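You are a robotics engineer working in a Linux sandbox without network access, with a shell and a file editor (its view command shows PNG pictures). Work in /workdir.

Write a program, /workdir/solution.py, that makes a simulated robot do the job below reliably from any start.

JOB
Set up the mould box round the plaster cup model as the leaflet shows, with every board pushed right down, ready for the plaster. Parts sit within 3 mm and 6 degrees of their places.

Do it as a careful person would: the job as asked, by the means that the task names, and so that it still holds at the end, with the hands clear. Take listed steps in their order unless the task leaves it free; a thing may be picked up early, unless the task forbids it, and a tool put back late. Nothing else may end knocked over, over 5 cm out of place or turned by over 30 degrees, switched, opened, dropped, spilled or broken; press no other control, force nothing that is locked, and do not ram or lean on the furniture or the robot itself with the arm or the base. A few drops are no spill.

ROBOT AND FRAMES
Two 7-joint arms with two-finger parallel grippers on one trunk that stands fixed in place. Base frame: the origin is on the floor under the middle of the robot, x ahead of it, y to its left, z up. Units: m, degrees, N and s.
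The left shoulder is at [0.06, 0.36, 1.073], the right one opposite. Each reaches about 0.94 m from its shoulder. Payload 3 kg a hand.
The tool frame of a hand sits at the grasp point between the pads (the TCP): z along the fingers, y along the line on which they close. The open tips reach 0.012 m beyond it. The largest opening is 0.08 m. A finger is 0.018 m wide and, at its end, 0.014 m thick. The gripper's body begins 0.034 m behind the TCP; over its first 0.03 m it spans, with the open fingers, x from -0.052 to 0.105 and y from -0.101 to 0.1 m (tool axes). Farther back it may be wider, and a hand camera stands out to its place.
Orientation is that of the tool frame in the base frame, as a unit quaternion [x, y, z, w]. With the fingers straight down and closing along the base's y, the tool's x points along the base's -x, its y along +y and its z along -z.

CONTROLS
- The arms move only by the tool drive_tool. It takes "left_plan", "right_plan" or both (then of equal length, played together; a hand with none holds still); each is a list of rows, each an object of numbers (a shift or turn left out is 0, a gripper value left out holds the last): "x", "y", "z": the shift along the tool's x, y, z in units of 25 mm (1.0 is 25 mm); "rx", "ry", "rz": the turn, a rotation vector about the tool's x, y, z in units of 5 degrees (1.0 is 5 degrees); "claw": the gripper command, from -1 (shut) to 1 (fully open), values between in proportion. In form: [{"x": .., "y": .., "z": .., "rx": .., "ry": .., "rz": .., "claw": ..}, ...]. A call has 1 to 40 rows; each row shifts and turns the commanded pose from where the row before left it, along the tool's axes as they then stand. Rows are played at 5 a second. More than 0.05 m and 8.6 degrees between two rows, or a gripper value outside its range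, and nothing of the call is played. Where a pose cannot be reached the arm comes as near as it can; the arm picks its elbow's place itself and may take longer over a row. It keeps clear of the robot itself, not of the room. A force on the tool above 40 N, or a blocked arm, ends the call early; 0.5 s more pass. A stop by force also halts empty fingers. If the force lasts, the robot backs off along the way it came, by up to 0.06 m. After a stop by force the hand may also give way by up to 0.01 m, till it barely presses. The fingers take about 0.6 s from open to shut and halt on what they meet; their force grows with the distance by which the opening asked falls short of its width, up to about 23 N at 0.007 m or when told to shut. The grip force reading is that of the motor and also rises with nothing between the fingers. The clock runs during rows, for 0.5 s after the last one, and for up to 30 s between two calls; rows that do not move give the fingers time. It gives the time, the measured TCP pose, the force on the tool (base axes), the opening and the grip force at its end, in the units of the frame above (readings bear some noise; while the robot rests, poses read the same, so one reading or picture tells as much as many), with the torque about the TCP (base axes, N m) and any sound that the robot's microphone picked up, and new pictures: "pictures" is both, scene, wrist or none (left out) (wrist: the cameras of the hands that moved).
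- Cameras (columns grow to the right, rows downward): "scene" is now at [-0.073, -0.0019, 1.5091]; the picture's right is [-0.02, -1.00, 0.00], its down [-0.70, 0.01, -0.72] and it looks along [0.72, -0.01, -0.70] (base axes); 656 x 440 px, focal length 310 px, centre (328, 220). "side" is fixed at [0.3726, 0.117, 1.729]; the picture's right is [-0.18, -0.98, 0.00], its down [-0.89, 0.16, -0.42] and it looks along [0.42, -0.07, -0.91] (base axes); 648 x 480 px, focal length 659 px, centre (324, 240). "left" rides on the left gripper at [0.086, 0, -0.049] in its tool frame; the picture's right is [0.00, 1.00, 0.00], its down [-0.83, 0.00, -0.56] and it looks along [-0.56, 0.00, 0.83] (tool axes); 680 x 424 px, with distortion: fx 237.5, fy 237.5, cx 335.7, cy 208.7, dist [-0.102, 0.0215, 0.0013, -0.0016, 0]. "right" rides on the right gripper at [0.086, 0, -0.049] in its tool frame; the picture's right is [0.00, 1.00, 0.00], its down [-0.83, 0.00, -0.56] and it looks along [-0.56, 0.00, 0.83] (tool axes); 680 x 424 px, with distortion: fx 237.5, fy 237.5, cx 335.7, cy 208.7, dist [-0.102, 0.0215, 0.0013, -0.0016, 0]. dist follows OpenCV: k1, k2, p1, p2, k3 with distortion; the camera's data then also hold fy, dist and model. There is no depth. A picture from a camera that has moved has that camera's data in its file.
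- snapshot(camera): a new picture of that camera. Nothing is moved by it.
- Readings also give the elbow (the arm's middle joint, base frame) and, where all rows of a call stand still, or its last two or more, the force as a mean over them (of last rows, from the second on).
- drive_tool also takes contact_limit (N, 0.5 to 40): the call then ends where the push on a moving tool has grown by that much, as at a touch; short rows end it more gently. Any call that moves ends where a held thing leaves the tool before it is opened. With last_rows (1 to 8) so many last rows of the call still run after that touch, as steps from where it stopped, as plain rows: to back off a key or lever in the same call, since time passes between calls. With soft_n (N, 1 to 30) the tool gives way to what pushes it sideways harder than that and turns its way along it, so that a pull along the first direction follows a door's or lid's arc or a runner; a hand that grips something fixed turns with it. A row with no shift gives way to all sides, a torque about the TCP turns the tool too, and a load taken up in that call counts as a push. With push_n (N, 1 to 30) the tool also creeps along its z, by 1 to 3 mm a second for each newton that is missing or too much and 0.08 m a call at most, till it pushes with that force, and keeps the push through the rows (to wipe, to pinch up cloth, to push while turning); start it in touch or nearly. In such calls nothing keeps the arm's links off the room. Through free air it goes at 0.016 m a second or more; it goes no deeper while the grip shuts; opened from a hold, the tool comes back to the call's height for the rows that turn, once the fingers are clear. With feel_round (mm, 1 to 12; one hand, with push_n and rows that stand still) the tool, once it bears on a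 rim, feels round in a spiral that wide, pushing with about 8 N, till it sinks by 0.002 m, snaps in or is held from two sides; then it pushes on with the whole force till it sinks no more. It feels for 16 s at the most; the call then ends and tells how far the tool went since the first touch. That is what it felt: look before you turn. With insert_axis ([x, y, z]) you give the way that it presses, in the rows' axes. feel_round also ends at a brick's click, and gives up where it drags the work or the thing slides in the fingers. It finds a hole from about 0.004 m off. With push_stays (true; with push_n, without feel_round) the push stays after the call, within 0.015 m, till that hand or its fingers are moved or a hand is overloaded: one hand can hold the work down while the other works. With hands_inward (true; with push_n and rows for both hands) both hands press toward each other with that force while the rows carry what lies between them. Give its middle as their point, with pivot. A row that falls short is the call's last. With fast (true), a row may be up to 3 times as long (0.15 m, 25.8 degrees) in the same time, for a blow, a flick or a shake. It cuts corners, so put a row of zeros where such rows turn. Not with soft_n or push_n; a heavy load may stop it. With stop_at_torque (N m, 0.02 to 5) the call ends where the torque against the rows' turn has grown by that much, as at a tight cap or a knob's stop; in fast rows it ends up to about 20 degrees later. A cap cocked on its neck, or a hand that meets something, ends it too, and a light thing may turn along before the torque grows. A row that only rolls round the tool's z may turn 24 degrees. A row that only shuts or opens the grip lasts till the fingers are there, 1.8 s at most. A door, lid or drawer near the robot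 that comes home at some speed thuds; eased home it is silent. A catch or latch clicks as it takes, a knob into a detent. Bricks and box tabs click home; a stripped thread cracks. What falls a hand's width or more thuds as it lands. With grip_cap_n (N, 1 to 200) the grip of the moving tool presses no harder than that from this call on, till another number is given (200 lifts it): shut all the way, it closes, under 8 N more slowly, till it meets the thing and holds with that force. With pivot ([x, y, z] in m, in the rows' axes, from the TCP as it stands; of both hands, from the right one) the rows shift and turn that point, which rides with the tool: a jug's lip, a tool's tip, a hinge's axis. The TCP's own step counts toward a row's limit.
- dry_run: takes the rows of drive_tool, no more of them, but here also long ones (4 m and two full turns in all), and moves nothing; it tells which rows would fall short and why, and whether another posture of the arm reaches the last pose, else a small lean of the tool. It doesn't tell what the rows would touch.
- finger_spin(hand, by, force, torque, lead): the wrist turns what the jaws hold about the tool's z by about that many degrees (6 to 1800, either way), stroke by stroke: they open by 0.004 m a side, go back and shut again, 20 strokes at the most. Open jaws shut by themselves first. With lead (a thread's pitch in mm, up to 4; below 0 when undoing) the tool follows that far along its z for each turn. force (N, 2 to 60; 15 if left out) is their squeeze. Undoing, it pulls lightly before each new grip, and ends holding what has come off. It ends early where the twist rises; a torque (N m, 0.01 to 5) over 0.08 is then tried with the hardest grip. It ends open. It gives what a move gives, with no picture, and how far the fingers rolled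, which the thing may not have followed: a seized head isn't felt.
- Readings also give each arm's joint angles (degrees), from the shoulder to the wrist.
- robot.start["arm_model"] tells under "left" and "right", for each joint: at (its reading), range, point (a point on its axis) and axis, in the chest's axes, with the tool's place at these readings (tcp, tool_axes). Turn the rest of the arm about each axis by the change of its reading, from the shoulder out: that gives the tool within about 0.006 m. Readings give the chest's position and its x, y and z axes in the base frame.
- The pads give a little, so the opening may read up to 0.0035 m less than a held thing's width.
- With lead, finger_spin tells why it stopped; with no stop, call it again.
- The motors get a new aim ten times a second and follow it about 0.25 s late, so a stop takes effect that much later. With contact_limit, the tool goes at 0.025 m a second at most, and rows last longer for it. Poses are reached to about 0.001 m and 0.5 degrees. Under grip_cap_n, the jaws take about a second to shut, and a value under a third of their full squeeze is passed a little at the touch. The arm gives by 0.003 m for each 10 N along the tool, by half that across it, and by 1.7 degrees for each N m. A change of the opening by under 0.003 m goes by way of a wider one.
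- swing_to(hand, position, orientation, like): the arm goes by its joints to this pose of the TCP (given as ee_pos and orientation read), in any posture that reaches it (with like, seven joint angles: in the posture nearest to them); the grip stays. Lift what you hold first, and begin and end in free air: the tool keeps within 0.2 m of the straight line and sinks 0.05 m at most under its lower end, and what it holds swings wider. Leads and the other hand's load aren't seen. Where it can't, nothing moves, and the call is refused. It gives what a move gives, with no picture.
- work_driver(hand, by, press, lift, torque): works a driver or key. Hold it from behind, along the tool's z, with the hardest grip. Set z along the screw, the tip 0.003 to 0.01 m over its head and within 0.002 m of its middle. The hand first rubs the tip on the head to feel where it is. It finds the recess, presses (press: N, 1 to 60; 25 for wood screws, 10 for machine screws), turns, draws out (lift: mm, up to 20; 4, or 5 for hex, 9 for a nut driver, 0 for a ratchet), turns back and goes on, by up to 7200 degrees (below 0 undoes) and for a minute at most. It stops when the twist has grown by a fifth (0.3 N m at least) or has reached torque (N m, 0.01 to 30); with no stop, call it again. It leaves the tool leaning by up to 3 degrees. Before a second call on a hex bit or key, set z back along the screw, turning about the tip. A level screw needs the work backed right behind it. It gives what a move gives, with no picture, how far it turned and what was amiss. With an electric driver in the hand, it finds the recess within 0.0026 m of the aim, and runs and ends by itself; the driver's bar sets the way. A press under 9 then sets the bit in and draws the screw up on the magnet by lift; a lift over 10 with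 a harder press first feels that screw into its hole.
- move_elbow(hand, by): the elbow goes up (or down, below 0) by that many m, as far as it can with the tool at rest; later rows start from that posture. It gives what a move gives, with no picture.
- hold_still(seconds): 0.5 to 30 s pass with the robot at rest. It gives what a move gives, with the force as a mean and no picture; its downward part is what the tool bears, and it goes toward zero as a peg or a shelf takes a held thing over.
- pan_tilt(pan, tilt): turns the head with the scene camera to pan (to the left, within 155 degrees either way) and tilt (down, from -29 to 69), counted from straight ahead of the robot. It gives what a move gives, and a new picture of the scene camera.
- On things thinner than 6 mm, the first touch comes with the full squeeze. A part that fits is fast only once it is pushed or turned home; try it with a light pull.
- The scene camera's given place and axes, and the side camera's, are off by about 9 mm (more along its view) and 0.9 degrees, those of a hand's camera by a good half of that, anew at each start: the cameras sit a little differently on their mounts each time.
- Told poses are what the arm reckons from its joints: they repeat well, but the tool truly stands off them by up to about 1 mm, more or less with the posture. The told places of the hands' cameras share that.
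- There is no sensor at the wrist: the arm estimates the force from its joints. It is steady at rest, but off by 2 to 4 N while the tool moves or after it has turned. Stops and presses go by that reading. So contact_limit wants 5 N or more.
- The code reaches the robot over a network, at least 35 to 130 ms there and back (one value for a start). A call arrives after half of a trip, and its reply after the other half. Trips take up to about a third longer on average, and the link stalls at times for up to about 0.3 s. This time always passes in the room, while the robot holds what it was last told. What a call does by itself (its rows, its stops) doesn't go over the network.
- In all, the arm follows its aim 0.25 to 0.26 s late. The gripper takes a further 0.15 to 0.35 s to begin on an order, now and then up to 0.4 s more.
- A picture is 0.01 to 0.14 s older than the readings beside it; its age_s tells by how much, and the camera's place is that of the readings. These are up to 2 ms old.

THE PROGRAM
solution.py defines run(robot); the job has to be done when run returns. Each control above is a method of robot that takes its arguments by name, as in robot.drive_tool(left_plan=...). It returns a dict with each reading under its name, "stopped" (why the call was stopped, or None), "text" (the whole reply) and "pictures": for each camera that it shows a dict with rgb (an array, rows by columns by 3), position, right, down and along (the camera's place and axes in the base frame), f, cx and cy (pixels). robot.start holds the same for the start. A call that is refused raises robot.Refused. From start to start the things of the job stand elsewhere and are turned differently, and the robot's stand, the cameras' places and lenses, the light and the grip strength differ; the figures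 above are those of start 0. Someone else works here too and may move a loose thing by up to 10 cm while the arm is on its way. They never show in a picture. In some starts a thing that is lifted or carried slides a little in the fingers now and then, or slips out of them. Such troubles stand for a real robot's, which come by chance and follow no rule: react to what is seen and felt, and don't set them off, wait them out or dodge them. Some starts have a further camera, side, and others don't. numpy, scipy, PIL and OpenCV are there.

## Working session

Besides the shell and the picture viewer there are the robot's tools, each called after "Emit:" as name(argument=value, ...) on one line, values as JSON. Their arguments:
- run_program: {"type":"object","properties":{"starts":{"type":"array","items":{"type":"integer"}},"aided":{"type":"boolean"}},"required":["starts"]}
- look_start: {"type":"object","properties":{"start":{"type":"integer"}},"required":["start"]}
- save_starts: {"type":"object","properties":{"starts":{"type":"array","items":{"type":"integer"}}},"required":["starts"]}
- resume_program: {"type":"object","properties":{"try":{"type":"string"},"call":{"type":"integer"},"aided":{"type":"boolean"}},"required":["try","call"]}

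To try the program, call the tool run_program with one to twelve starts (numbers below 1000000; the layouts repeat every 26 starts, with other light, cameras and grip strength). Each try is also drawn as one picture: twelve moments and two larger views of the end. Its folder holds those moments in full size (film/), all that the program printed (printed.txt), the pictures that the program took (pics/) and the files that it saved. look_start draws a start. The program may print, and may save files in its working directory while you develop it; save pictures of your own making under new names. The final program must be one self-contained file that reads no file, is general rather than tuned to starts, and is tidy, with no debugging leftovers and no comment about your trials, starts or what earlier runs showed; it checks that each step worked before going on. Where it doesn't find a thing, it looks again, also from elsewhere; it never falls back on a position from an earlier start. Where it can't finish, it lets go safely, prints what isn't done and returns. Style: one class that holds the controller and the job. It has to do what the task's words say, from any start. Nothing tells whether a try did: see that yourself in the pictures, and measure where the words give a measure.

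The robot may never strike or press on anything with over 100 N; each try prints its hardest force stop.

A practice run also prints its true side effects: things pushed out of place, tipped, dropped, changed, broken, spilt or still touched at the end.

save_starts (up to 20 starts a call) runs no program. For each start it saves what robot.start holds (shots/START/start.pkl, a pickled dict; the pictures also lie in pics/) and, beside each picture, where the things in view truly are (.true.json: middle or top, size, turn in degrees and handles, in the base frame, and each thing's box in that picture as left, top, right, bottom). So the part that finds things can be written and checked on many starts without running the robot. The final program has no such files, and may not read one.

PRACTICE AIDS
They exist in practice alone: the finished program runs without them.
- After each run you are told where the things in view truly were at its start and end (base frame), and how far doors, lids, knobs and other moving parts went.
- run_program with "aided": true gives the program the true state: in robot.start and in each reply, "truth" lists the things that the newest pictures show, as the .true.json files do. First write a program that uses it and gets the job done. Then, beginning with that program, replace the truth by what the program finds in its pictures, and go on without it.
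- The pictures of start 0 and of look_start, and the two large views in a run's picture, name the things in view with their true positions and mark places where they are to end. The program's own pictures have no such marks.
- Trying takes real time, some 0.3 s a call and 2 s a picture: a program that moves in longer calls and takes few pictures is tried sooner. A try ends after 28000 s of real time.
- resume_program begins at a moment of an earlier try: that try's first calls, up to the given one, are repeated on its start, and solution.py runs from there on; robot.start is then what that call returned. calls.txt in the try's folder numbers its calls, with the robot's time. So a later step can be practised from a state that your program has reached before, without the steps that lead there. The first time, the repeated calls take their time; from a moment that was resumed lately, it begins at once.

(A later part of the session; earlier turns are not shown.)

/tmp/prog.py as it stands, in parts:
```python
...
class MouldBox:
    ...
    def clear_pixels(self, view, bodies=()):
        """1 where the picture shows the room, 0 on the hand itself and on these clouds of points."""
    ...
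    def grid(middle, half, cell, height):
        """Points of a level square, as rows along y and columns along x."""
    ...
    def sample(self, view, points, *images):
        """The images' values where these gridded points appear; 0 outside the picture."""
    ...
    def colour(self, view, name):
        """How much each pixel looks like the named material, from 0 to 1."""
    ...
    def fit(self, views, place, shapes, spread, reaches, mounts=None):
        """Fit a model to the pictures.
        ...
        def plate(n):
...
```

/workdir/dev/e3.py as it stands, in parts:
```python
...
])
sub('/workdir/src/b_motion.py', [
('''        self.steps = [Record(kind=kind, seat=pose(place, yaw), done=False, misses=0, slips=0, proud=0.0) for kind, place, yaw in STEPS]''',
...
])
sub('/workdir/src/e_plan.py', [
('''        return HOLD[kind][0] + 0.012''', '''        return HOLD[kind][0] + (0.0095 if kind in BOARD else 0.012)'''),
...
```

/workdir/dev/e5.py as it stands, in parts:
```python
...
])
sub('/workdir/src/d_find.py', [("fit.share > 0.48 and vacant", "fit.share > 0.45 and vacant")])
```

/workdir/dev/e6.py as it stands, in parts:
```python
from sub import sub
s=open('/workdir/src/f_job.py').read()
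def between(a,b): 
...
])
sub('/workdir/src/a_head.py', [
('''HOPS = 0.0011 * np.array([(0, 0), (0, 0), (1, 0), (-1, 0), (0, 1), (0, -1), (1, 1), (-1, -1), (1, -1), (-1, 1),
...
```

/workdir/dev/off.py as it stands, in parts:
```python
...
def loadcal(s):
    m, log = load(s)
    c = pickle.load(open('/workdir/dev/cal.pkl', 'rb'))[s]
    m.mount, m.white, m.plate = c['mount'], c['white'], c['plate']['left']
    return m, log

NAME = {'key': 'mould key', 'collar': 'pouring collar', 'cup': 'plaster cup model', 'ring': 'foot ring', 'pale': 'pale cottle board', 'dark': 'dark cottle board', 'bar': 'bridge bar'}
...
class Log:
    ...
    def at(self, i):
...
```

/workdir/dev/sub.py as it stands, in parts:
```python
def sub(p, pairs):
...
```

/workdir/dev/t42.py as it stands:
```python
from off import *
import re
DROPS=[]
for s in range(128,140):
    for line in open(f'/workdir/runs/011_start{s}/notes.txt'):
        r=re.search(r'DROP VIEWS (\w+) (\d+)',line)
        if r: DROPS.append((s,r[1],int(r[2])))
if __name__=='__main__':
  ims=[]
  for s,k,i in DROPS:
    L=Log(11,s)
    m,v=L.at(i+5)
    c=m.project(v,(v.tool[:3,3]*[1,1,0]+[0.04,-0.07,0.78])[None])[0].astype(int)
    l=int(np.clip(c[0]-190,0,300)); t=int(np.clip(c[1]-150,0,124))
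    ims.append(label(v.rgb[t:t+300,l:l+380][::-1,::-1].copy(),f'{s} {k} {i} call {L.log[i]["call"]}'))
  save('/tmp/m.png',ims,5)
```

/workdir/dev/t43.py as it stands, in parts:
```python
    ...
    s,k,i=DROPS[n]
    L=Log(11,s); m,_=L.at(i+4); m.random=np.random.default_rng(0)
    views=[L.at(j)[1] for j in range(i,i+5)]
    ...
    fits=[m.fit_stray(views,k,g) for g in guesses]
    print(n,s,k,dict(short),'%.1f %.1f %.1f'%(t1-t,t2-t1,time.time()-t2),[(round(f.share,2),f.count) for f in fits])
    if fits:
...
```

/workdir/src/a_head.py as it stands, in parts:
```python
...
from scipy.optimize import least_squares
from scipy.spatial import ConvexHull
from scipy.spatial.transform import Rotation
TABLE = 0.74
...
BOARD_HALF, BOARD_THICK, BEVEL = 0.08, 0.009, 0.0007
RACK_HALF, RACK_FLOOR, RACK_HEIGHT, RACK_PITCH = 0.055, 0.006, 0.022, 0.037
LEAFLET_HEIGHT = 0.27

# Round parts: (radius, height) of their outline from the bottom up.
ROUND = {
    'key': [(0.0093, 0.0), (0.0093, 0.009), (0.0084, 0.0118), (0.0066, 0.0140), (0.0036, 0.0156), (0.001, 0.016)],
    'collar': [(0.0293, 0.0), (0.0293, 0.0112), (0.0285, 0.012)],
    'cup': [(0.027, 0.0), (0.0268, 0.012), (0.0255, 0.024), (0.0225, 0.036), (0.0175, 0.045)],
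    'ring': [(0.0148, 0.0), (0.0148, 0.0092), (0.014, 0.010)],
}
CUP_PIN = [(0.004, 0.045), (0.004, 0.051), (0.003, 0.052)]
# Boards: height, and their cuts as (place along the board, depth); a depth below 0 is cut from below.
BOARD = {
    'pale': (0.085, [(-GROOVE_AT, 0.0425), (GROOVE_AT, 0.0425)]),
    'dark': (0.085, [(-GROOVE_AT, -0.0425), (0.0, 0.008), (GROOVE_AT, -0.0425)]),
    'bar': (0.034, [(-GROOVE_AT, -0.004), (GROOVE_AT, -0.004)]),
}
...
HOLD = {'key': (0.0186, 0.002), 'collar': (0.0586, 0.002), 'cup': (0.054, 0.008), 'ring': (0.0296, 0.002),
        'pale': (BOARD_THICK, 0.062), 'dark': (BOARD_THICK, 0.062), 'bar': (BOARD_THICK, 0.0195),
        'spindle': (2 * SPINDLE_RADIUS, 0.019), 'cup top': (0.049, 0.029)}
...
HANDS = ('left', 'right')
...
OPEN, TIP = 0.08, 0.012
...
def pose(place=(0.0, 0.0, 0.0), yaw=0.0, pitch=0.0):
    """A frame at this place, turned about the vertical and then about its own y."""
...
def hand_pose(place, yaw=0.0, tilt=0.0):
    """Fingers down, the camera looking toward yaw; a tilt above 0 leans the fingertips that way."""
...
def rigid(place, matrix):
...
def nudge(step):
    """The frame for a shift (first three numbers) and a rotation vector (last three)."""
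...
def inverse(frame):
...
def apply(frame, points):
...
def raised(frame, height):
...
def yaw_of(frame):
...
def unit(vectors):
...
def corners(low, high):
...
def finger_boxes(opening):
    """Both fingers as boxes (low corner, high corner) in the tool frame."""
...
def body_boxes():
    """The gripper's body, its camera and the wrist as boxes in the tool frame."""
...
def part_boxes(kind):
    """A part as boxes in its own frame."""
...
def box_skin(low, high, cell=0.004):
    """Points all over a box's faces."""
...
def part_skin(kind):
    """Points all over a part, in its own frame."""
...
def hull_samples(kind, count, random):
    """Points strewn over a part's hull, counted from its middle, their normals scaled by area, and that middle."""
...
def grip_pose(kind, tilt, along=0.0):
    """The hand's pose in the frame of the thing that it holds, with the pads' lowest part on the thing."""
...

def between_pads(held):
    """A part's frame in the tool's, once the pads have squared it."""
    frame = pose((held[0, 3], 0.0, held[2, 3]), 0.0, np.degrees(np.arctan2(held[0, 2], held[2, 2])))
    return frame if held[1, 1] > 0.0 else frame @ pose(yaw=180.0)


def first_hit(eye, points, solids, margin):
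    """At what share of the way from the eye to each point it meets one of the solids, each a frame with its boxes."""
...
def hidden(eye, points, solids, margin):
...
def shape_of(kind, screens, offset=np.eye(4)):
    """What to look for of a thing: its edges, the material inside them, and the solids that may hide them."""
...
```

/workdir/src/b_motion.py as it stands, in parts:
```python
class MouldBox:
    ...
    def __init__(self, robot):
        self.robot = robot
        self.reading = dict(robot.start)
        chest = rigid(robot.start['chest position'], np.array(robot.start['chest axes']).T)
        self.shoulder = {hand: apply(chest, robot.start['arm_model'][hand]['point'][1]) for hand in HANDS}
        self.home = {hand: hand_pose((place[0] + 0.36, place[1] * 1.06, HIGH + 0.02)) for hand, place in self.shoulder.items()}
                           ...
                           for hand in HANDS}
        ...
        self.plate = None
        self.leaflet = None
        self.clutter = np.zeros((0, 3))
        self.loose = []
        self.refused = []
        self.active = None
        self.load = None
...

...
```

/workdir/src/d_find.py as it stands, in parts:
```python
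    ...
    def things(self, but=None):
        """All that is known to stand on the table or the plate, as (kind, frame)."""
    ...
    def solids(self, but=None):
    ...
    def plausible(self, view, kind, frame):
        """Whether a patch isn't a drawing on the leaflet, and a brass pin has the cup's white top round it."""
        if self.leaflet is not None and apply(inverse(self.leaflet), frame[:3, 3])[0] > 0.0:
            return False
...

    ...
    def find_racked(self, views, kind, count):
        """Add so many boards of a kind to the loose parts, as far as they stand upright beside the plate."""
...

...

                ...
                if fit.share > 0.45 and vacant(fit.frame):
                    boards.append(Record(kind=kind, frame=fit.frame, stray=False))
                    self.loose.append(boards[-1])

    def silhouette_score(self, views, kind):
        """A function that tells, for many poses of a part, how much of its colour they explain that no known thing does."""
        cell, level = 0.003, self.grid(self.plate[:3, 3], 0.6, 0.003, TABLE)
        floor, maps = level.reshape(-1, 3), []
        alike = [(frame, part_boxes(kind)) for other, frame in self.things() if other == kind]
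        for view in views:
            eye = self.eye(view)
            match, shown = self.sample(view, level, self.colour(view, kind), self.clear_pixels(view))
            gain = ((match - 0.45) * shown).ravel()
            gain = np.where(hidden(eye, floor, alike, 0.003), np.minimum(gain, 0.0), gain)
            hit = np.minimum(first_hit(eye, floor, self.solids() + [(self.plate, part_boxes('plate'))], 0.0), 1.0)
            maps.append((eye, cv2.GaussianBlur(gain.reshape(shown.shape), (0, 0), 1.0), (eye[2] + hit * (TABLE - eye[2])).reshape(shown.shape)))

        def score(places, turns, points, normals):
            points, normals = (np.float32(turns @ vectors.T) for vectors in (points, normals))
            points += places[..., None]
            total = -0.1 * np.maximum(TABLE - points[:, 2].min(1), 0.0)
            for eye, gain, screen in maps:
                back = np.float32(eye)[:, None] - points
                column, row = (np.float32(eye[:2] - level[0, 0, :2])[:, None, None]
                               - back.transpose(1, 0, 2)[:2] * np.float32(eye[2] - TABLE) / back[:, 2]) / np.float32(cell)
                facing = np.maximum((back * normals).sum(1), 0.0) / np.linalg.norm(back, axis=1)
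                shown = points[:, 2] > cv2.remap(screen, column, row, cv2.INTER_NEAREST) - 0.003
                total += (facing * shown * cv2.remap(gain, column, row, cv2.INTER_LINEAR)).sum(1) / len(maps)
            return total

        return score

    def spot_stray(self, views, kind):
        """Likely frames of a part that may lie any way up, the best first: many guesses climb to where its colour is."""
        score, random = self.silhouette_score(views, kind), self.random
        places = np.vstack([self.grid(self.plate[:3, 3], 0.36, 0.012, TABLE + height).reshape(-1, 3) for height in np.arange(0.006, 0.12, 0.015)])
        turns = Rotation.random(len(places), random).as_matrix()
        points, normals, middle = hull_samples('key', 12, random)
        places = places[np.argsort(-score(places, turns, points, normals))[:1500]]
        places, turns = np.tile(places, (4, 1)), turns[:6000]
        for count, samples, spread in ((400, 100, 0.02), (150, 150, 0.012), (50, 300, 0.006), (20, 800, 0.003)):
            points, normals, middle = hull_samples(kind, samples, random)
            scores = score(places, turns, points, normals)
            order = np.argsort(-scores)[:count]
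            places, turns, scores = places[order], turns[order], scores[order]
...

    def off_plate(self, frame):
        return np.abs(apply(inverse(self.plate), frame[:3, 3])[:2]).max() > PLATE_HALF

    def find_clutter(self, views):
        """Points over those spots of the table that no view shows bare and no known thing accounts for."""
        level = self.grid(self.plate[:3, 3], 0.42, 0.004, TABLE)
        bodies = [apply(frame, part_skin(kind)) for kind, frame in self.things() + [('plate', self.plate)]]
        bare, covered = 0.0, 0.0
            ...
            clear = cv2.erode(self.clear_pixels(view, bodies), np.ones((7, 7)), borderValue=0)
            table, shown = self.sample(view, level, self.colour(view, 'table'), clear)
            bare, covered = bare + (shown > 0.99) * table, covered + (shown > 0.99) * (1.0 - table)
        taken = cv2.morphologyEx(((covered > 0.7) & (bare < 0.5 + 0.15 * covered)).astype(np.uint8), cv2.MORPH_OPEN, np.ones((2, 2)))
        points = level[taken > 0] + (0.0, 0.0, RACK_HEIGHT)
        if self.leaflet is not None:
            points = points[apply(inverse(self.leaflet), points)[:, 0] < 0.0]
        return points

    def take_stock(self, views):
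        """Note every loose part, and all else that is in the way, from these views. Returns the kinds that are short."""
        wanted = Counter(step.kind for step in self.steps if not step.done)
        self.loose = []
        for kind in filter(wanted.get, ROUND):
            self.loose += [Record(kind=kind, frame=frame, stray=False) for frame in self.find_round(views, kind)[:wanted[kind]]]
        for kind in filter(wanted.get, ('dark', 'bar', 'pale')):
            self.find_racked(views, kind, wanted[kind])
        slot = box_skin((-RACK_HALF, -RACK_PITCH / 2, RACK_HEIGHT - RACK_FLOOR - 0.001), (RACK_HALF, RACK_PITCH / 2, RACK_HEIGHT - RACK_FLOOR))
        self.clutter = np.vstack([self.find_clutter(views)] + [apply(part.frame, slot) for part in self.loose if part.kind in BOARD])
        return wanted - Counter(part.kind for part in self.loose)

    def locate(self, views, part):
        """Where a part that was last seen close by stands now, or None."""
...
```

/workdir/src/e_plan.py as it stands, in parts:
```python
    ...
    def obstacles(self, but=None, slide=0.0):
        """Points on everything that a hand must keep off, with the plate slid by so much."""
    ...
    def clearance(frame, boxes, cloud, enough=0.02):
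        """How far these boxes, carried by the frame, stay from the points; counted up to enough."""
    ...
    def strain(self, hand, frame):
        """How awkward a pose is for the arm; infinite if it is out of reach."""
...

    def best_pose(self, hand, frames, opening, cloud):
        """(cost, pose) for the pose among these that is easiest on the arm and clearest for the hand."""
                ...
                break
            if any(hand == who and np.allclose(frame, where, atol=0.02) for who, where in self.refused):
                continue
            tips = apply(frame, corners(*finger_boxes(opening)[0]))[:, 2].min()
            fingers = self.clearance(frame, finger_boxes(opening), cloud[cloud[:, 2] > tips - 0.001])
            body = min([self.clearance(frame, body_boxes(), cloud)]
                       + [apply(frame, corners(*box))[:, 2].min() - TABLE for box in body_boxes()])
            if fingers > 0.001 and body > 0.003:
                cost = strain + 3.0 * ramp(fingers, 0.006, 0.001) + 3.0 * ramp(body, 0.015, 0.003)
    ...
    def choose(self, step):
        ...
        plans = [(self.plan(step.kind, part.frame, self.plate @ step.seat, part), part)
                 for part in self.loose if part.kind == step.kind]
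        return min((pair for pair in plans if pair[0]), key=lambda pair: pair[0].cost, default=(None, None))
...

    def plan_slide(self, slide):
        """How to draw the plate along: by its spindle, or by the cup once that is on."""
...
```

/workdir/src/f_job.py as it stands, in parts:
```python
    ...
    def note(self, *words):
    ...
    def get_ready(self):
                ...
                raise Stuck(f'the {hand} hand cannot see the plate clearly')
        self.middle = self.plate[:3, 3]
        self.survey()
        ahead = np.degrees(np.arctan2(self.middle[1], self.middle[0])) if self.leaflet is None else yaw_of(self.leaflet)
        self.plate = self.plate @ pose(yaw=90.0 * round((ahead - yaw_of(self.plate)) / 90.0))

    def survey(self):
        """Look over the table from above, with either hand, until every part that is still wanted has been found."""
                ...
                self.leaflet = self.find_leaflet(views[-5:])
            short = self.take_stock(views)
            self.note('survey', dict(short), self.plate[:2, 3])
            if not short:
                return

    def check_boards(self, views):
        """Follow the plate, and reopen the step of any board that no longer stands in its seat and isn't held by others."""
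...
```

View /tmp/m.png

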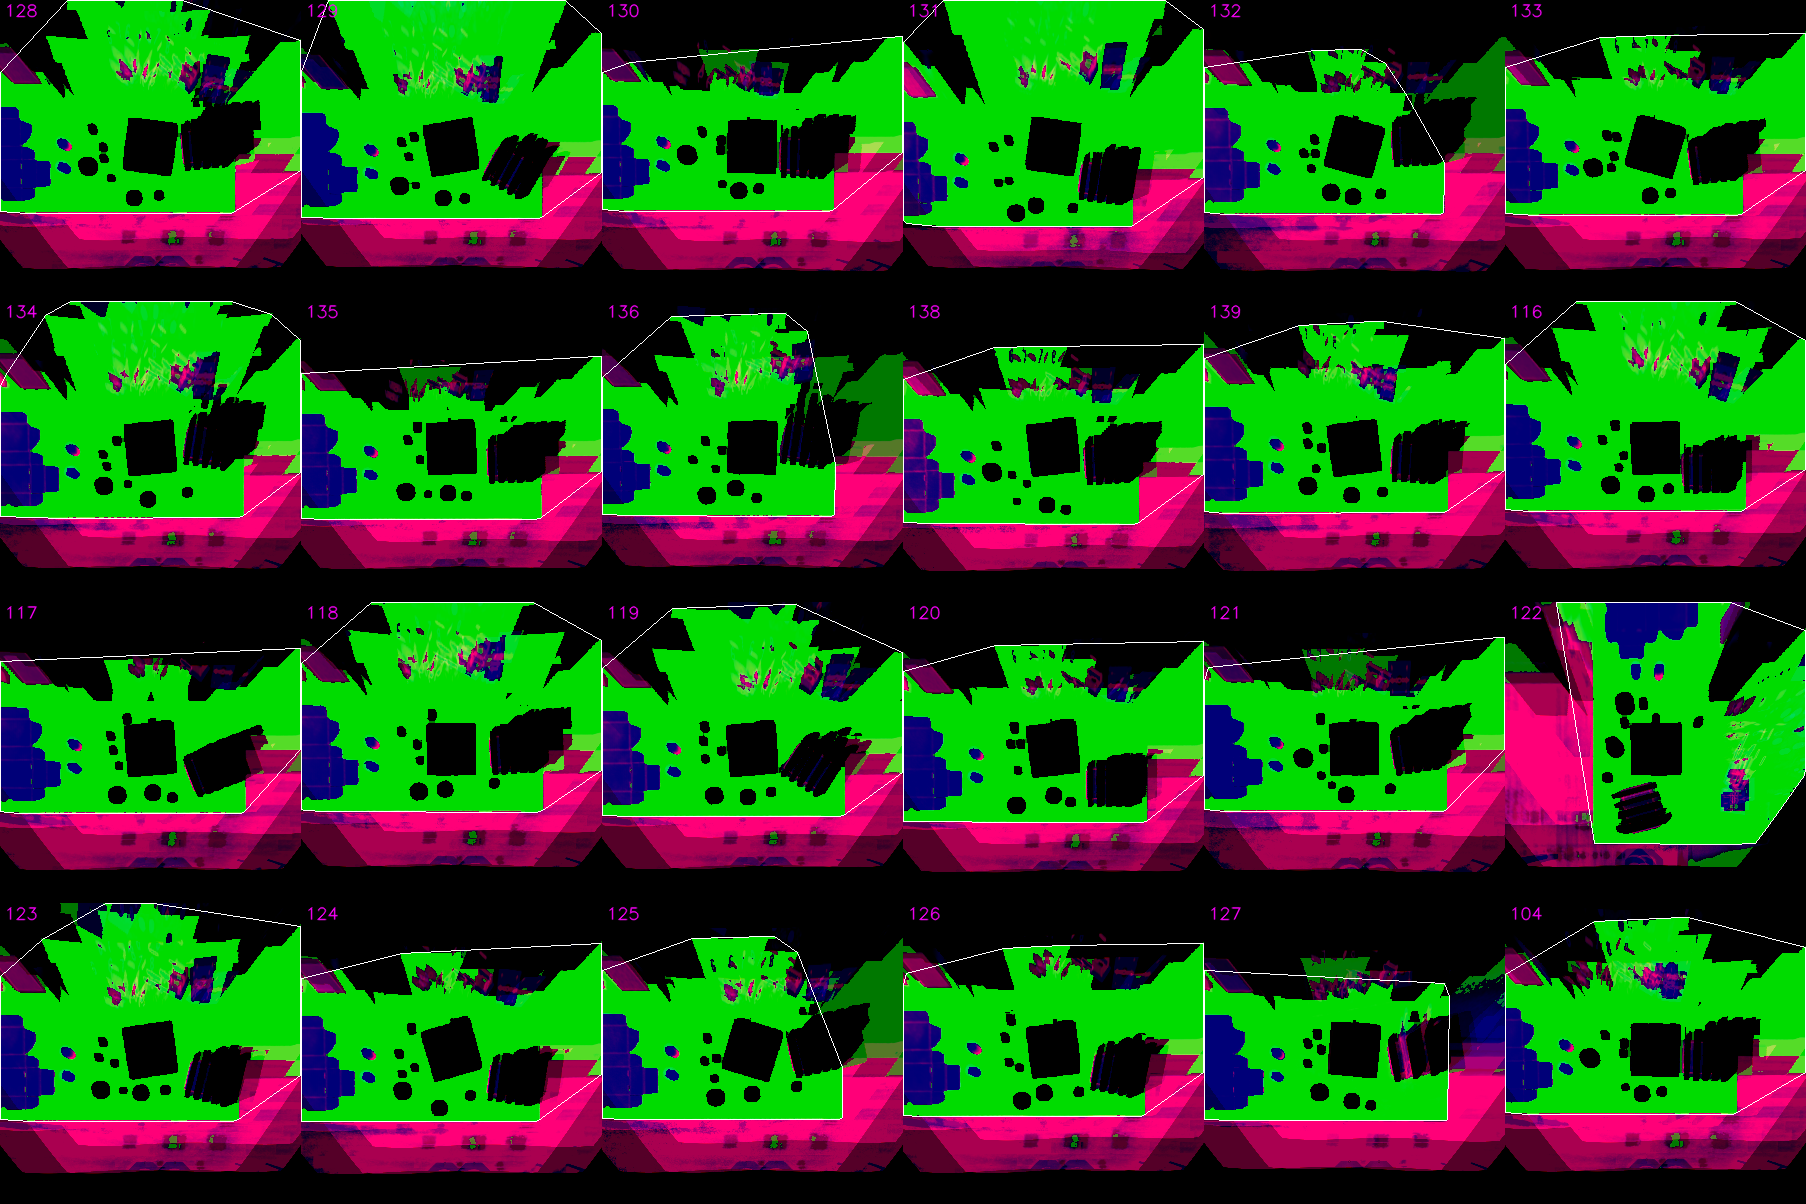

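```bash
cd /workdir/dev; cat > /tmp/e.py <<'E'
import sys,re; sys.path.insert(0,'/workdir/dev')
from sub import sub
s=open('/workdir/src/d_find.py').read()
a=s.index('    def silhouette_score'); b=s.index('    def off_plate')
s=s[:a]+'''    def silhouette_score(self, views, kind):
        """A function that tells, for many poses of a part, how much of its colour they explain that nothing else does."""
        floor, maps = self.table_map.reshape(-1, 3), []
        alike = [(frame, part_boxes(kind)) for other, frame in self.things() if other == kind]
        for view in views:
            eye = self.eye(view)
            match, shown = self.sample(view, self.table_map, self.colour(view, kind), self.clear_pixels(view))
            gain = (match - 0.45) * shown
            gain[(gain > 0) & (self.backdrop | hidden(eye, floor, alike, 0.003).reshape(gain.shape))] = 0.0
            hit = np.minimum(first_hit(eye, floor, self.solids() + [(self.plate, part_boxes('plate'))], 0.0), 1.0)
            maps.append((np.float32(eye - floor[0]), cv2.GaussianBlur(gain, (0, 0), 0.7), (1.0 - hit.reshape(gain.shape)) * (eye[2] - TABLE)))

        def score(places, turns, points, normals):
            points, normals = np.float32(turns @ points.T + (places - floor[0])[..., None]), np.float32(turns @ normals.T)
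            total = 0.3 * np.minimum(points[:, 2].min(1), 0.0)
            for eye, gain, screen in maps:
                back = eye[:, None] - points
                column, row = ((eye[axis] - back[:, axis] * eye[2] / back[:, 2]) / MAP_CELL for axis in (0, 1))
                facing = np.maximum((back * normals).sum(1), 0.0) / np.linalg.norm(back, axis=1)
                shown = points[:, 2] > cv2.remap(screen, column, row, cv2.INTER_NEAREST) - 0.003
                total += (facing * shown * cv2.remap(gain, column, row, cv2.INTER_LINEAR)).sum(1) / len(maps)
            return total

        return score

    def spot_stray(self, views, kind):
        """Likely frames of a part that may lie any way up, the best first: many guesses climb to where its colour is."""
        score, random = self.silhouette_score(views, kind), self.random
        places = np.vstack([self.table_map[::3, ::3].reshape(-1, 3) + (0.0, 0.0, height) for height in np.linspace(0.01, 0.11, 5)])[::2]
        turns = Rotation.random(len(places), random).as_matrix()
        places = np.tile(places[np.argsort(-score(places, turns, *hull_samples('key', 12, random)[:2]))[:500]], (10, 1))
        turns = turns[:len(places)]
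        for count, samples, spread in ((400, 100, 0.02), (150, 150, 0.012), (50, 300, 0.006), (25, 800, 0.003)):
            points, normals, middle = hull_samples(kind, samples, random)
            scores = score(places, turns, points, normals)
            order = np.argsort(-scores)[:count]
            places, turns, scores = places[order], turns[order], scores[order]
            for _ in range(80):
                shift, turn = spread * random.random((count, 1)) * random.normal(size=(2, count, 3))
                moved, turned = places + shift, Rotation.from_rotvec(1.5 * turn / points.max()).as_matrix() @ turns
                new = score(moved, turned, points, normals)
                better = new > scores
                places[better], turns[better], scores[better] = moved[better], turned[better], new[better]
        frames = []
        for best in np.argsort(-scores):
            frame = rigid(places[best], turns[best])
            if scores[best] > 0.0 and all(KDTree(apply(other, points)).query(apply(frame, points))[0].max() > 0.01 for other in frames):
                frames.append(frame)
                self.note('spot', frame[:3, 3], scores[best] * 1e4)
        return [frame @ flip @ pose(-middle) for frame in frames[:4] for flip in (pose(), pose(pitch=180.0))]

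    def fit_stray(self, views, kind, guess):
        """Fit a part that may lie any way up near the guess."""
        shape = shape_of('cup body' if kind == 'cup' else kind, self.solids() + [(self.plate, part_boxes('plate'))])
        middle = pose(part_skin(kind).mean(0))
        return self.fit(views, lambda n: guess @ middle @ nudge(n) @ inverse(middle), [shape], (0.01,) * 3 + (0.15,) * 3, (8, 5, 3, 2))

'''+s[b:]
open('/workdir/src/d_find.py','w').write(s)
sub('/workdir/src/d_find.py',[
('''    def find_clutter(self, views):
        """Points over those spots of the table that no view shows bare and no known thing accounts for."""
        level = self.grid(self.plate[:3, 3], 0.42, 0.004, TABLE)
''','''    def find_covered(self, views):
        """Which cells of the table's map no view shows bare and no known thing accounts for."""
'''),
("table, shown = self.sample(view, level, self.colour(view, 'table'), clear)","table, shown = self.sample(view, self.table_map, self.colour(view, 'table'), clear)"),
('''        taken = cv2.morphologyEx(((covered > 0.7) & (bare < 0.5 + 0.15 * covered)).astype(np.uint8), cv2.MORPH_OPEN, np.ones((2, 2)))
        points = level[taken > 0] + (0.0, 0.0, RACK_HEIGHT)
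        if self.leaflet is not None:
            points = points[apply(inverse(self.leaflet), points)[:, 0] < 0.0]
        return points
''','''        return cv2.morphologyEx(np.uint8((covered > 0.7) & (bare < 0.5 + 0.15 * covered)), cv2.MORPH_OPEN, np.ones((2, 2))) > 0

    def behind_leaflet(self, points):
        return np.zeros(points.shape[:-1], bool) if self.leaflet is None else apply(inverse(self.leaflet), points)[..., 0] > 0.0
'''),
("        if self.leaflet is not None and apply(inverse(self.leaflet), frame[:3, 3])[0] > 0.0:","        if self.behind_leaflet(frame[:3, 3]):"),
('''        self.clutter = np.vstack([self.find_clutter(views)] + [apply(part.frame, slot) for part in self.loose if part.kind in BOARD])
''','''        self.covered = self.find_covered(views)
        points = self.table_map[self.covered] + (0.0, 0.0, RACK_HEIGHT)
        self.clutter = np.vstack([points[~self.behind_leaflet(points)]] + [apply(part.frame, slot) for part in self.loose if part.kind in BOARD])
'''),
])
sub('/workdir/src/a_head.py',[("import ConvexHull","import ConvexHull, KDTree"),("LEAFLET_HEIGHT = 0.27\n","LEAFLET_HEIGHT = 0.27\nMAP_HALF, MAP_CELL = 0.48, 0.004\n")])
sub('/workdir/src/f_job.py',[("""        self.middle = self.plate[:3, 3]
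        self.survey()
""","""        self.middle = self.plate[:3, 3]
        self.table_map = self.grid(self.middle, MAP_HALF, MAP_CELL, TABLE)
        self.survey()
        self.backdrop = (cv2.dilate(np.uint8(self.covered), np.ones((3, 3))) > 0) | self.behind_leaflet(self.table_map)
""")])
E
python /tmp/e.py; cat >> off.py <<'E'
def upgrade(L, m):
    """give a state from an older log what get_ready now notes"""
    m.random=np.random.default_rng(0); m.table_map=m.grid(m.middle,MAP_HALF,MAP_CELL,TABLE)
    i=next(j for j,e in enumerate(L.log) if e['state']['loose'])
    f,_=L.at(i); f.table_map=m.table_map
    m.backdrop=(cv2.dilate(np.uint8(f.find_covered([L.at(j)[1] for j in range(i-5,i)])),np.ones((3,3)))>0)|f.behind_leaflet(m.table_map)
    return f
E
sed -i 's/m.random=np.random.default_rng(0)$/upgrade(L,m)/; s/\[(round(f.share,2),f.count) for f in fits\]/" ".join("%.2f"%f.share for f in fits)/' t43.py; (python t43.py 0 1 2 5 6 8 9 10 11 12 > /tmp/a.txt; cp /tmp/m.png /tmp/m1.png) ; python t43.py 13 14 15 16 17 18 19 20 21 >> /tmp/a.txt; cat /tmp/a.txt
```

```text
0 128 dark {'pale': 1, 'dark': 1} 5.5 1.8 2.1 0.65 0.81 0.81 0.65 0.18 0.16 0.12 0.17
     [ 0.7089 -0.0653  0.7964] tilt 28 | err mm [ 1. -0. -1.] 28
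1 128 dark {'pale': 1, 'dark': 2} 6.1 1.2 2.7 0.37 0.49 0.78 0.39 0.39 0.79 0.60 0.79
     [ 0.7474 -0.064   0.8144] tilt 83 | err mm [-1. -1.  0.] 84
2 129 dark {'pale': 1, 'dark': 1, 'bar': 1} 7.2 1.5 2.8 0.43 0.34 0.43 0.35 0.45 0.33 0.46 0.34
     [ 0.7029 -0.0262  0.7818] tilt 81 | err mm [ 16.   7. -16.] 78
5 130 dark {} 8.3 0.0 0.0 
6 131 dark {'dark': 1} 4.1 2.0 2.6 0.13 0.11 0.11 0.09 0.10 0.11 0.10 0.11
     [ 0.7685 -0.331   0.8006] tilt 69 | err mm [  87. -284.   18.] 5
8 132 pale {'pale': 1, 'dark': 1} 9.0 1.8 1.3 0.63 0.81 0.63 0.81
     [ 0.6266 -0.0511  0.764 ] tilt 85 | err mm [-0. -0.  1.] 86
9 132 dark {'pale': 2, 'dark': 1} 9.4 2.0 2.6 0.81 0.62 0.82 0.62 0.82 0.62 0.62 0.82
     [ 0.7204 -0.0654  0.7711] tilt 51 | err mm [ 0. -0.  0.] 51
10 132 dark {'pale': 2, 'dark': 2} 5.3 1.3 2.8 0.76 0.61 0.61 0.76 0.61 0.76 0.61 0.76
     [ 0.8184 -0.1642  0.7653] tilt 91 | err mm [ 0. -0. -1.] 90
11 133 dark {'dark': 1, 'bar': 1} 3.2 1.8 2.9 0.87 0.63 0.87 0.63 0.87 0.63 0.87 0.63
     [ 0.734  -0.0733  0.7828] tilt 113 | err mm [-0. -0. -0.] 112
12 133 dark {'dark': 2, 'bar': 1} 2.9 1.7 2.8 0.81 0.61 0.61 0.81 0.61 0.81 0.81 0.61
     [ 0.7341 -0.0764  0.7841] tilt 115 | err mm [ 0. -0. -1.] 114
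13 134 dark {'dark': 1} 3.0 2.0 1.3 0.85 0.62 0.62 0.86
     [0.6658 0.042  0.8483] tilt 90 | err mm [ 1. -1.  0.] 90
14 134 bar {'dark': 1, 'bar': 1} 2.6 1.6 0.0 
15 135 dark {'pale': 2, 'dark': 1} 6.6 1.7 2.6 0.44 0.75 0.75 0.50 0.75 0.52
     [ 0.6509 -0.0264  0.7902] tilt 90 | err mm [-0.  2. -1.] 90
16 135 dark {'pale': 1, 'dark': 2} 7.6 1.6 3.3 0.65 0.46 0.57 0.40 0.39 0.42 0.36 0.31
     [ 0.6513 -0.0269  0.7898] tilt 90 | err mm [ 0.  1. -1.] 90
17 135 bar {'pale': 2, 'dark': 2, 'bar': 1} 9.5 1.2 2.4 0.71 0.65 0.71 0.65 0.71 0.65 0.56 0.71
     [ 0.7858 -0.1     0.7659] tilt 92 | err mm [-0.  1. -0.] 90
18 136 dark {'dark': 2} 5.9 2.1 3.1 0.79 0.63 0.79 0.65 0.46 0.44 0.16 0.13
     [ 0.7919 -0.1622  0.8033] tilt 20 | err mm [-0. -0.  0.] 20
19 138 dark {} 5.5 0.0 0.0 
20 139 dark {'pale': 1, 'dark': 1} 7.6 1.9 1.7 0.83 0.57 0.83 0.57 0.83 0.57
     [0.6718 0.0097 0.8109] tilt 25 | err mm [-0.  1. -0.] 25
21 139 dark {'pale': 2, 'dark': 2, 'bar': 1} 5.2 1.2 3.2 0.27 0.28 0.21 0.26 0.23 0.26 0.28 0.27
     [ 0.7282 -0.0364  0.7839] tilt 79 | err mm [-3. 38. -0.] 57
```

```bash
cd /workdir/dev; cat > /tmp/e.py <<'E'
import sys,re; sys.path.insert(0,'/workdir/dev')
from sub import sub
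sub('/workdir/src/a_head.py',[
('''def between_pads(held):''','''def fallen_grips(kind):
    """Ways to take a part however it lies, each as (cost, pose, held, width, way).

    The hand has the pose, in the part's frame, as the fingers shut on that width, and held once the part hangs in them.
    It comes and goes along the way, in its own axes.
    """
    ahead = np.array([0.0, 0.0, 1.0])
    if kind in ROUND:
        for yaw, tilt in product(range(0, 360, 20), (0, 15, -20, -45)):
            grip = pose(yaw=yaw) @ grip_pose(kind, tilt)
            yield 0.02 * abs(tilt), grip, grip, HOLD[kind][0], ahead
        return
    height, cuts = BOARD[kind]
    # The fingers pinch an edge. Where it lies low they come rolled, one over it and one under, and lever the board up.
    for edge, tilt, roll, yaw in product((0, 90, 180, 270), (0, -25, 25, -45, 45), (0, -20, 20, -35, 35, -50, 50, -60, 60), (0, 180)):
        half, out = (BOARD_HALF, height / 2) if edge % 180 == 0 else (height / 2, BOARD_HALF)
        depth, side = min(0.017 + 0.00015 * abs(roll), 1.3 * out), np.sign(roll)
        width = depth * np.sin(np.radians(abs(roll))) + BOARD_THICK * np.cos(np.radians(roll))
        for along in np.linspace(0.012 - half, half - 0.012, 1 + 2 * int(half / 0.02)):
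            tips = pose((0.0, 0.0, height / 2), 0.0, edge) @ pose((along, 0.0, out)) @ hand_pose((0, 0, 0), yaw, tilt) @ pose((0.0, 0.0, depth))
            rolled = nudge((0.0, side * BOARD_THICK / 2, 0.0, np.radians(roll), 0.0, 0.0)) @ pose((0.0, -side * width / 2, -TIP))
            yield 0.04 * abs(roll) + 0.015 * abs(tilt) + 10.0 * abs(along), tips @ rolled, tips @ pose((0.0, 0.0, -TIP)), width, ahead
    # The fingers' corners span a board that lies flat, from the end of a cut to the far edge.
    for (at, depth), face, yaw in product((cuts[0], cuts[-1]), (-1, 1), (0, 180)):
        tilt = 45.0 * np.sign(at) * (-1 if yaw == 0 else 1)
        corner = pose((at, 0.0, (height - depth) / 2)) @ nudge((0.0, 0.0, 0.0, face * np.pi / 2, 0.0, 0.0)) @ hand_pose((0, 0, 0), yaw, tilt)
        grip = corner @ pose((-0.009 * np.sign(tilt), 0.0, -TIP))
        yield 3.0, grip, grip, height - abs(depth), unit(np.array([np.sign(tilt), 0.0, 1.0]))


def stances(kind):
    """The ways in which a part can stand, as (cost, its frame over the middle of the spot), the right way up first."""
    for cost, pitch in ((0.0, 0.0), (3.0, 90.0), (3.0, -90.0), (5.0, 180.0))[:4 if kind in BOARD else 1]:
        points = apply(pose(pitch=pitch), part_skin(kind))
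        yield cost, pose(-np.r_[(points.min(0) + points.max(0))[:2] / 2, points[:, 2].min()], 0.0, pitch)


def lowest(frame, boxes):
    return min(apply(frame, corners(*box))[:, 2].min() for box in boxes)


def between_pads(held):'''),
])
sub('/workdir/src/e_plan.py',[
('''            body = min([self.clearance(frame, body_boxes(), cloud)]
                       + [apply(frame, corners(*box))[:, 2].min() - TABLE for box in body_boxes()])
''','''            body = min(self.clearance(frame, body_boxes(), cloud), lowest(frame, body_boxes()) - TABLE)
'''),
("for part in self.loose if part.kind == step.kind]","for part in self.loose if part.kind == step.kind and not part.stray]"),
('''    def plan_slide(self, slide):''','''    def free_spots(self, part):
        """Frames on bare table, among the places where parts have stood, with the most room round this part."""
        tree = KDTree(self.obstacles(part)[:, :2])
        frames = np.array([pose(place, yaw) for place in self.table_map[::5, ::5].reshape(-1, 3)
                           if np.linalg.norm(place - self.middle) < 0.36 for yaw in range(0, 360, 30)])
        feet = frames[:, None, :2, 3] + frames[:, None, :2, 0] * np.linspace(-1, 1, 7)[:, None] * part_skin(part.kind)[:, 0].max()
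        room = np.minimum(tree.query(feet)[0].min(1), 0.07) - 0.1 * np.abs(frames[:, 0, 3] - self.plate[0, 3])
        room[(feet @ self.ground[:, :2].T + self.ground[:, 2]).max((1, 2)) > 0.015] = -np.inf
        return frames[room > max(room.max() - 0.015, 0.0)]

    def plan_rescue(self, part):
        """The best way to take up a fallen part and stand it on the table, or None."""
        kind, choices = part.kind, []
        for cost, grip, held, width, way in fallen_grips(kind):
            pick = part.frame @ grip
            for more, stance in stances(kind) if pick[2, 2] < -0.55 else ():
                if (stance @ held)[2, 2] < -0.7 and lowest(stance @ held, body_boxes()) > 0.012:
                    choices += [Record(cost=cost + more + 3.0 * (1.0 + pick[2, 2]) + self.strain(hand, pick), hand=hand, pick=pick, held=held,
                                       opening=min(OPEN, width + 0.013), way=way, stance=stance) for hand in HANDS]
                    break
        cloud, own, spots = self.obstacles(part), apply(part.frame, part_skin(kind)), self.free_spots(part)
        cloud = np.vstack([cloud, self.rack])
        near = cloud[np.linalg.norm(cloud - own.mean(0), axis=1) < 0.4]
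        for plan in sorted(choices, key=lambda plan: plan.cost):
            fingers = finger_boxes(plan.opening)
            path = [plan.pick @ pose(-back * plan.way) for back in (0.0, 0.012, 0.025, 0.04)]
            path += [raised(path[-1], up) for up in (0.02, 0.045, 0.08)]
            if plan.cost == np.inf or self.was_refused(plan.hand, plan.pick) \\
                    or lowest(plan.pick, fingers) < TABLE + 0.001 or lowest(plan.pick, body_boxes()) < TABLE + 0.005:
                continue
            if all(self.clearance(frame, fingers, near) > 0.002 and self.clearance(frame, body_boxes(), np.vstack([near, own])) > 0.004
                   for frame in path):
                _, place = self.best_pose(plan.hand, spots @ plan.stance @ plan.held, plan.opening, cloud)
                if place is not None:
                    plan.stand = place @ inverse(plan.held)
                    return plan
        return None

    def plan_slide(self, slide):'''),
('''            if any(hand == who and np.allclose(frame, where, atol=0.02) for who, where in self.refused):
''','''            if self.was_refused(hand, frame):
'''),
('''    def best_pose(self''','''    def was_refused(self, hand, frame):
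        return any(hand == who and np.allclose(frame, where, atol=0.02) for who, where in self.refused)

    def best_pose(self'''),
])
sub('/workdir/src/d_find.py',[
('''    def off_plate(self, frame):''','''    def settled(self, kind, frame):
        """A loose part at a freely fitted frame: one that stands upright, or a stray."""
        lean, pitch = np.degrees(np.arcsin(np.abs(frame[2, 1::-1])))
        upright = frame[2, 2] > 0.0 and lean < 3.5 and pitch < (1.5 if kind in BOARD else 3.5)
        return Record(kind=kind, frame=pose(frame[:3, 3], yaw_of(frame)) if upright else frame, stray=not upright)

    def find_stray(self, views, kind):
        """Look for one more part of a kind, lying anywhere and any way up. Returns whether one was found."""
        fits = [self.fit_stray(views, kind, guess) for guess in self.spot_stray(views, kind)]
        self.note('stray fits', kind, np.array([fit.share for fit in fits]))
        fits = [fit for fit in fits if fit.share > 0.55 and fit.count > 60 and (kind not in DISCS or fit.frame[2, 2] > -0.1)]
        if not fits:
            return False
        frame = max(fits, key=lambda fit: fit.share * fit.count).frame
        for step in self.steps:
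            seat, points = self.plate @ step.seat, part_skin(kind)[::9]
            if step.kind == kind and not step.done and step.source is not None \\
                    and KDTree(apply(seat, part_skin(kind))).query(apply(frame, points))[0].max() < 0.004:
                step.done = True
                return True
        self.loose.append(self.settled(kind, frame))
        return True

    def off_plate(self, frame):'''),
('''        wanted = Counter(step.kind for step in self.steps if not step.done)
        self.loose = []
''','''        self.loose = []
        wanted = self.missing()
'''),
('''            self.find_racked(views, kind, wanted[kind])
''','''            self.find_racked(views, kind, wanted[kind])
        slot = box_skin((-RACK_HALF, -RACK_PITCH / 2, RACK_HEIGHT - RACK_FLOOR - 0.001), (RACK_HALF, RACK_PITCH / 2, RACK_HEIGHT - RACK_FLOOR))
        slots = [apply(part.frame, slot) for part in self.loose if part.kind in BOARD and not part.stray]
        while self.backdrop is not None and any([self.find_stray(views, kind) for kind in self.missing()]):
            pass
'''),
('''        slot = box_skin((-RACK_HALF, -RACK_PITCH / 2, RACK_HEIGHT - RACK_FLOOR - 0.001), (RACK_HALF, RACK_PITCH / 2, RACK_HEIGHT - RACK_FLOOR))
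        self.covered''','''        self.covered'''),
(''' + [apply(part.frame, slot) for part in self.loose if part.kind in BOARD])
        return wanted - Counter(part.kind for part in self.loose)
''',''' + slots)
        if self.backdrop is None:
            self.rack = np.vstack([np.zeros((0, 3))] + slots)

    def missing(self):
        """How many parts of each kind are neither in place nor known to lie somewhere."""
        return Counter(step.kind for step in self.steps if not step.done) - Counter(part.kind for part in self.loose)
'''),
(" from these views. Returns the kinds that are short."," from these views."),
('''                    boards.append(Record(kind=kind, frame=fit.frame, stray=False))
''','''                    free = fit if self.backdrop is None else self.fit_stray(views, kind, fit.frame)
                    self.note('free fit', free.share, np.degrees(np.arcsin(free.frame[2, :2])))
                    boards.append(self.settled(kind, free.frame if free.share > fit.share + 0.08 else fit.frame))
'''),
('''        shape = shape_of('cup body' if kind == 'cup' else kind, self.solids() + [(self.plate, part_boxes('plate'))])
''','''        rack = self.rack_solid
        shape = shape_of('cup body' if kind == 'cup' else kind, self.solids() + [(self.plate, part_boxes('plate'))])
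''' .replace("        rack = self.rack_solid\n","")),
])
sub('/workdir/src/a_head.py',[("CUP_PIN = [","DISCS = ('collar', 'ring')\nCUP_PIN = [")])
sub('/workdir/src/b_motion.py',[("        self.leaflet = None\n","        self.leaflet = None\n        self.backdrop = None\n")])
sub('/workdir/src/f_job.py',[
('''            short = self.take_stock(views)
            self.note('survey', dict(short), self.plate[:2, 3])
            if not short:
''','''            self.take_stock(views)
            self.note('survey', dict(self.missing()), self.plate[:2, 3], [(part.kind, part.frame[:3, 3], part.frame[2, :3]) for part in self.loose if part.stray])
            if not self.missing():
'''),
('''self.behind_leaflet(self.table_map)
''','''self.behind_leaflet(self.table_map)
        self.ground = ConvexHull(np.vstack([apply(frame, part_skin(kind))[:, :2]
                                            for kind, frame in self.things() + [('plate', self.plate)]])).equations
'''),
])
E
python /tmp/e.py; cat >> off.py <<'E'
_up=upgrade
def upgrade(L,m):
    f=_up(L,m)
    m.ground=ConvexHull(np.vstack([apply(frame, part_skin(kind))[:, :2] for kind, frame in f.things() + [('plate', f.plate)]])).equations
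    slot = box_skin((-RACK_HALF, -RACK_PITCH / 2, RACK_HEIGHT - RACK_FLOOR - 0.001), (RACK_HALF, RACK_PITCH / 2, RACK_HEIGHT - RACK_FLOOR))
    m.rack=np.vstack([apply(p.frame,slot) for p in f.loose if p.kind in BOARD])
    return f
E
cat > t45.py <<'E'
from off import *
from t42 import DROPS
sel=[int(a) for a in sys.argv[1:]] or range(len(DROPS))
for n in sel:
    s,k,i=DROPS[n]
    L=Log(11,s); m,_=L.at(i+4); upgrade(L,m)
    views=[L.at(j)[1] for j in range(i,i+5)]
    m.loose=[p for p in m.loose if not p.stray]
    notes=[]; m.note=lambda *w: notes.append(w)
    m.check_boards(views)
    t=time.time(); m.take_stock(views)
    print(n,s,k,'missing',dict(m.missing()),'%.0fs'%(time.time()-t), 'free', ' '.join('%.2f>%.2f(%.0f,%.0f)'%(a[3],b[1],*b[2]) for a,b in zip(notes,notes[1:]) if b[0]=='free fit'))
    for p in m.loose:
        c=apply(p.frame,(0,0,BOARD[p.kind][0]/2)) if p.kind in BOARD else p.frame[:3,3]
        T=[t for e in L.log[i:i+5] for t in e['truth'] if t['name']==NAME[p.kind]]
        t=min(T,key=lambda t:np.linalg.norm(t['centre']-c)); err=np.linalg.norm(c-t['centre'])*1000
        if p.stray or err>2.5 or t['tilt']>2: print('    ',p.kind,'stray' if p.stray else 'upright','tilt %.0f/%d err %.0f'%(np.degrees(np.arccos(p.frame[2,2])),t['tilt'],err))
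    del m.note
    pickle.dump(vars(m),open(f'/tmp/drop{n}.pkl','wb'))
E
(python t45.py 0 1 2 3 5 6 7 8 9 10 > /tmp/a.txt 2>&1 &  python t45.py 11 12 13 14 15 16 17 18 19 20 21 > /tmp/b.txt 2>&1; wait); cat /tmp/a.txt /tmp/b.txt
```

```text
0 128 dark missing {'dark': 1} 22s free 0.80>0.74(0,-0) 0.70>0.65(-0,-6)
     pale stray tilt 15/15 err 1
1 128 dark missing {'pale': 1, 'dark': 1} 29s free 0.54>0.44(-0,1)
     dark stray tilt 82/84 err 3
2 129 dark missing {'bar': 1} 22s free 0.61>0.77(-0,-8)
     dark stray tilt 8/8 err 2
     pale stray tilt 15/15 err 2
     dark stray tilt 78/78 err 2
3 130 pale missing {} 14s free 0.81>0.74(0,0) 0.72>0.65(-0,-0) 0.86>0.76(0,0) 0.86>0.86(0,-0) 0.48>0.87(-0,0)
5 130 dark missing {} 11s free 0.78>0.71(0,-0) 0.58>0.55(0,-3) 0.87>0.77(-0,-0) 0.86>0.86(0,-0) 0.48>0.86(-0,0)
     dark upright tilt 0/8 err 5
6 131 dark missing {'dark': 1} 11s free 0.88>0.80(1,0)
7 131 bar missing {'dark': 1} 9s free 0.83>0.76(0,1)
8 132 pale missing {} 24s free 0.76>0.69(0,-1) 0.89>0.79(-1,-3)
     pale stray tilt 85/86 err 1
     dark upright tilt 0/0 err 4
9 132 dark missing {} 22s free 0.74>0.70(0,-1) 0.82>0.73(-0,-2)
     pale stray tilt 89/90 err 2
     dark stray tilt 51/51 err 1
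     pale stray tilt 18/18 err 1
10 132 dark missing {} 20s free 0.82>0.74(-0,-2)
     pale stray tilt 89/90 err 1
     dark stray tilt 91/90 err 1
     pale stray tilt 18/18 err 0
     dark stray tilt 51/51 err 1
11 133 dark missing {'bar': 1} 11s free 0.78>0.72(-0,-0)
     dark stray tilt 113/112 err 0
12 133 dark missing {'bar': 1} 17s free 
     dark stray tilt 115/114 err 1
     dark stray tilt 12/11 err 0
13 134 dark missing {} 6s free 0.94>0.84(0,1)
     dark stray tilt 90/90 err 1
14 134 bar missing {'bar': 1} 10s free 
     dark stray tilt 90/90 err 1
15 135 dark missing {} 21s free 0.72>0.64(-0,-0) 0.76>0.60(-0,-4)
     pale stray tilt 20/19 err 2
     dark stray tilt 90/90 err 2
     pale stray tilt 17/17 err 1
16 135 dark missing {'pale': 1, 'dark': 1} 29s free 0.63>0.56(0,-0)
     bar upright tilt 0/8 err 0
     dark stray tilt 90/90 err 2
17 135 bar missing {'pale': 1, 'dark': 2} 41s free 
     bar stray tilt 92/90 err 1
     pale stray tilt 20/19 err 2
18 136 dark missing {'dark': 1} 17s free 0.96>0.87(0,0)
     dark stray tilt 20/20 err 0
19 138 dark missing {} 6s free 0.85>0.76(0,0) 0.55>0.78(0,-8) 0.88>0.79(-0,-2)
     dark stray tilt 8/8 err 2
20 139 dark missing {} 16s free 0.85>0.77(0,-0) 0.94>0.83(0,1)
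     pale stray tilt 16/16 err 1
     dark stray tilt 25/25 err 1
21 139 dark missing {'pale': 1, 'dark': 2, 'bar': 1} 26s free 
     pale upright tilt 0/3 err 2
```

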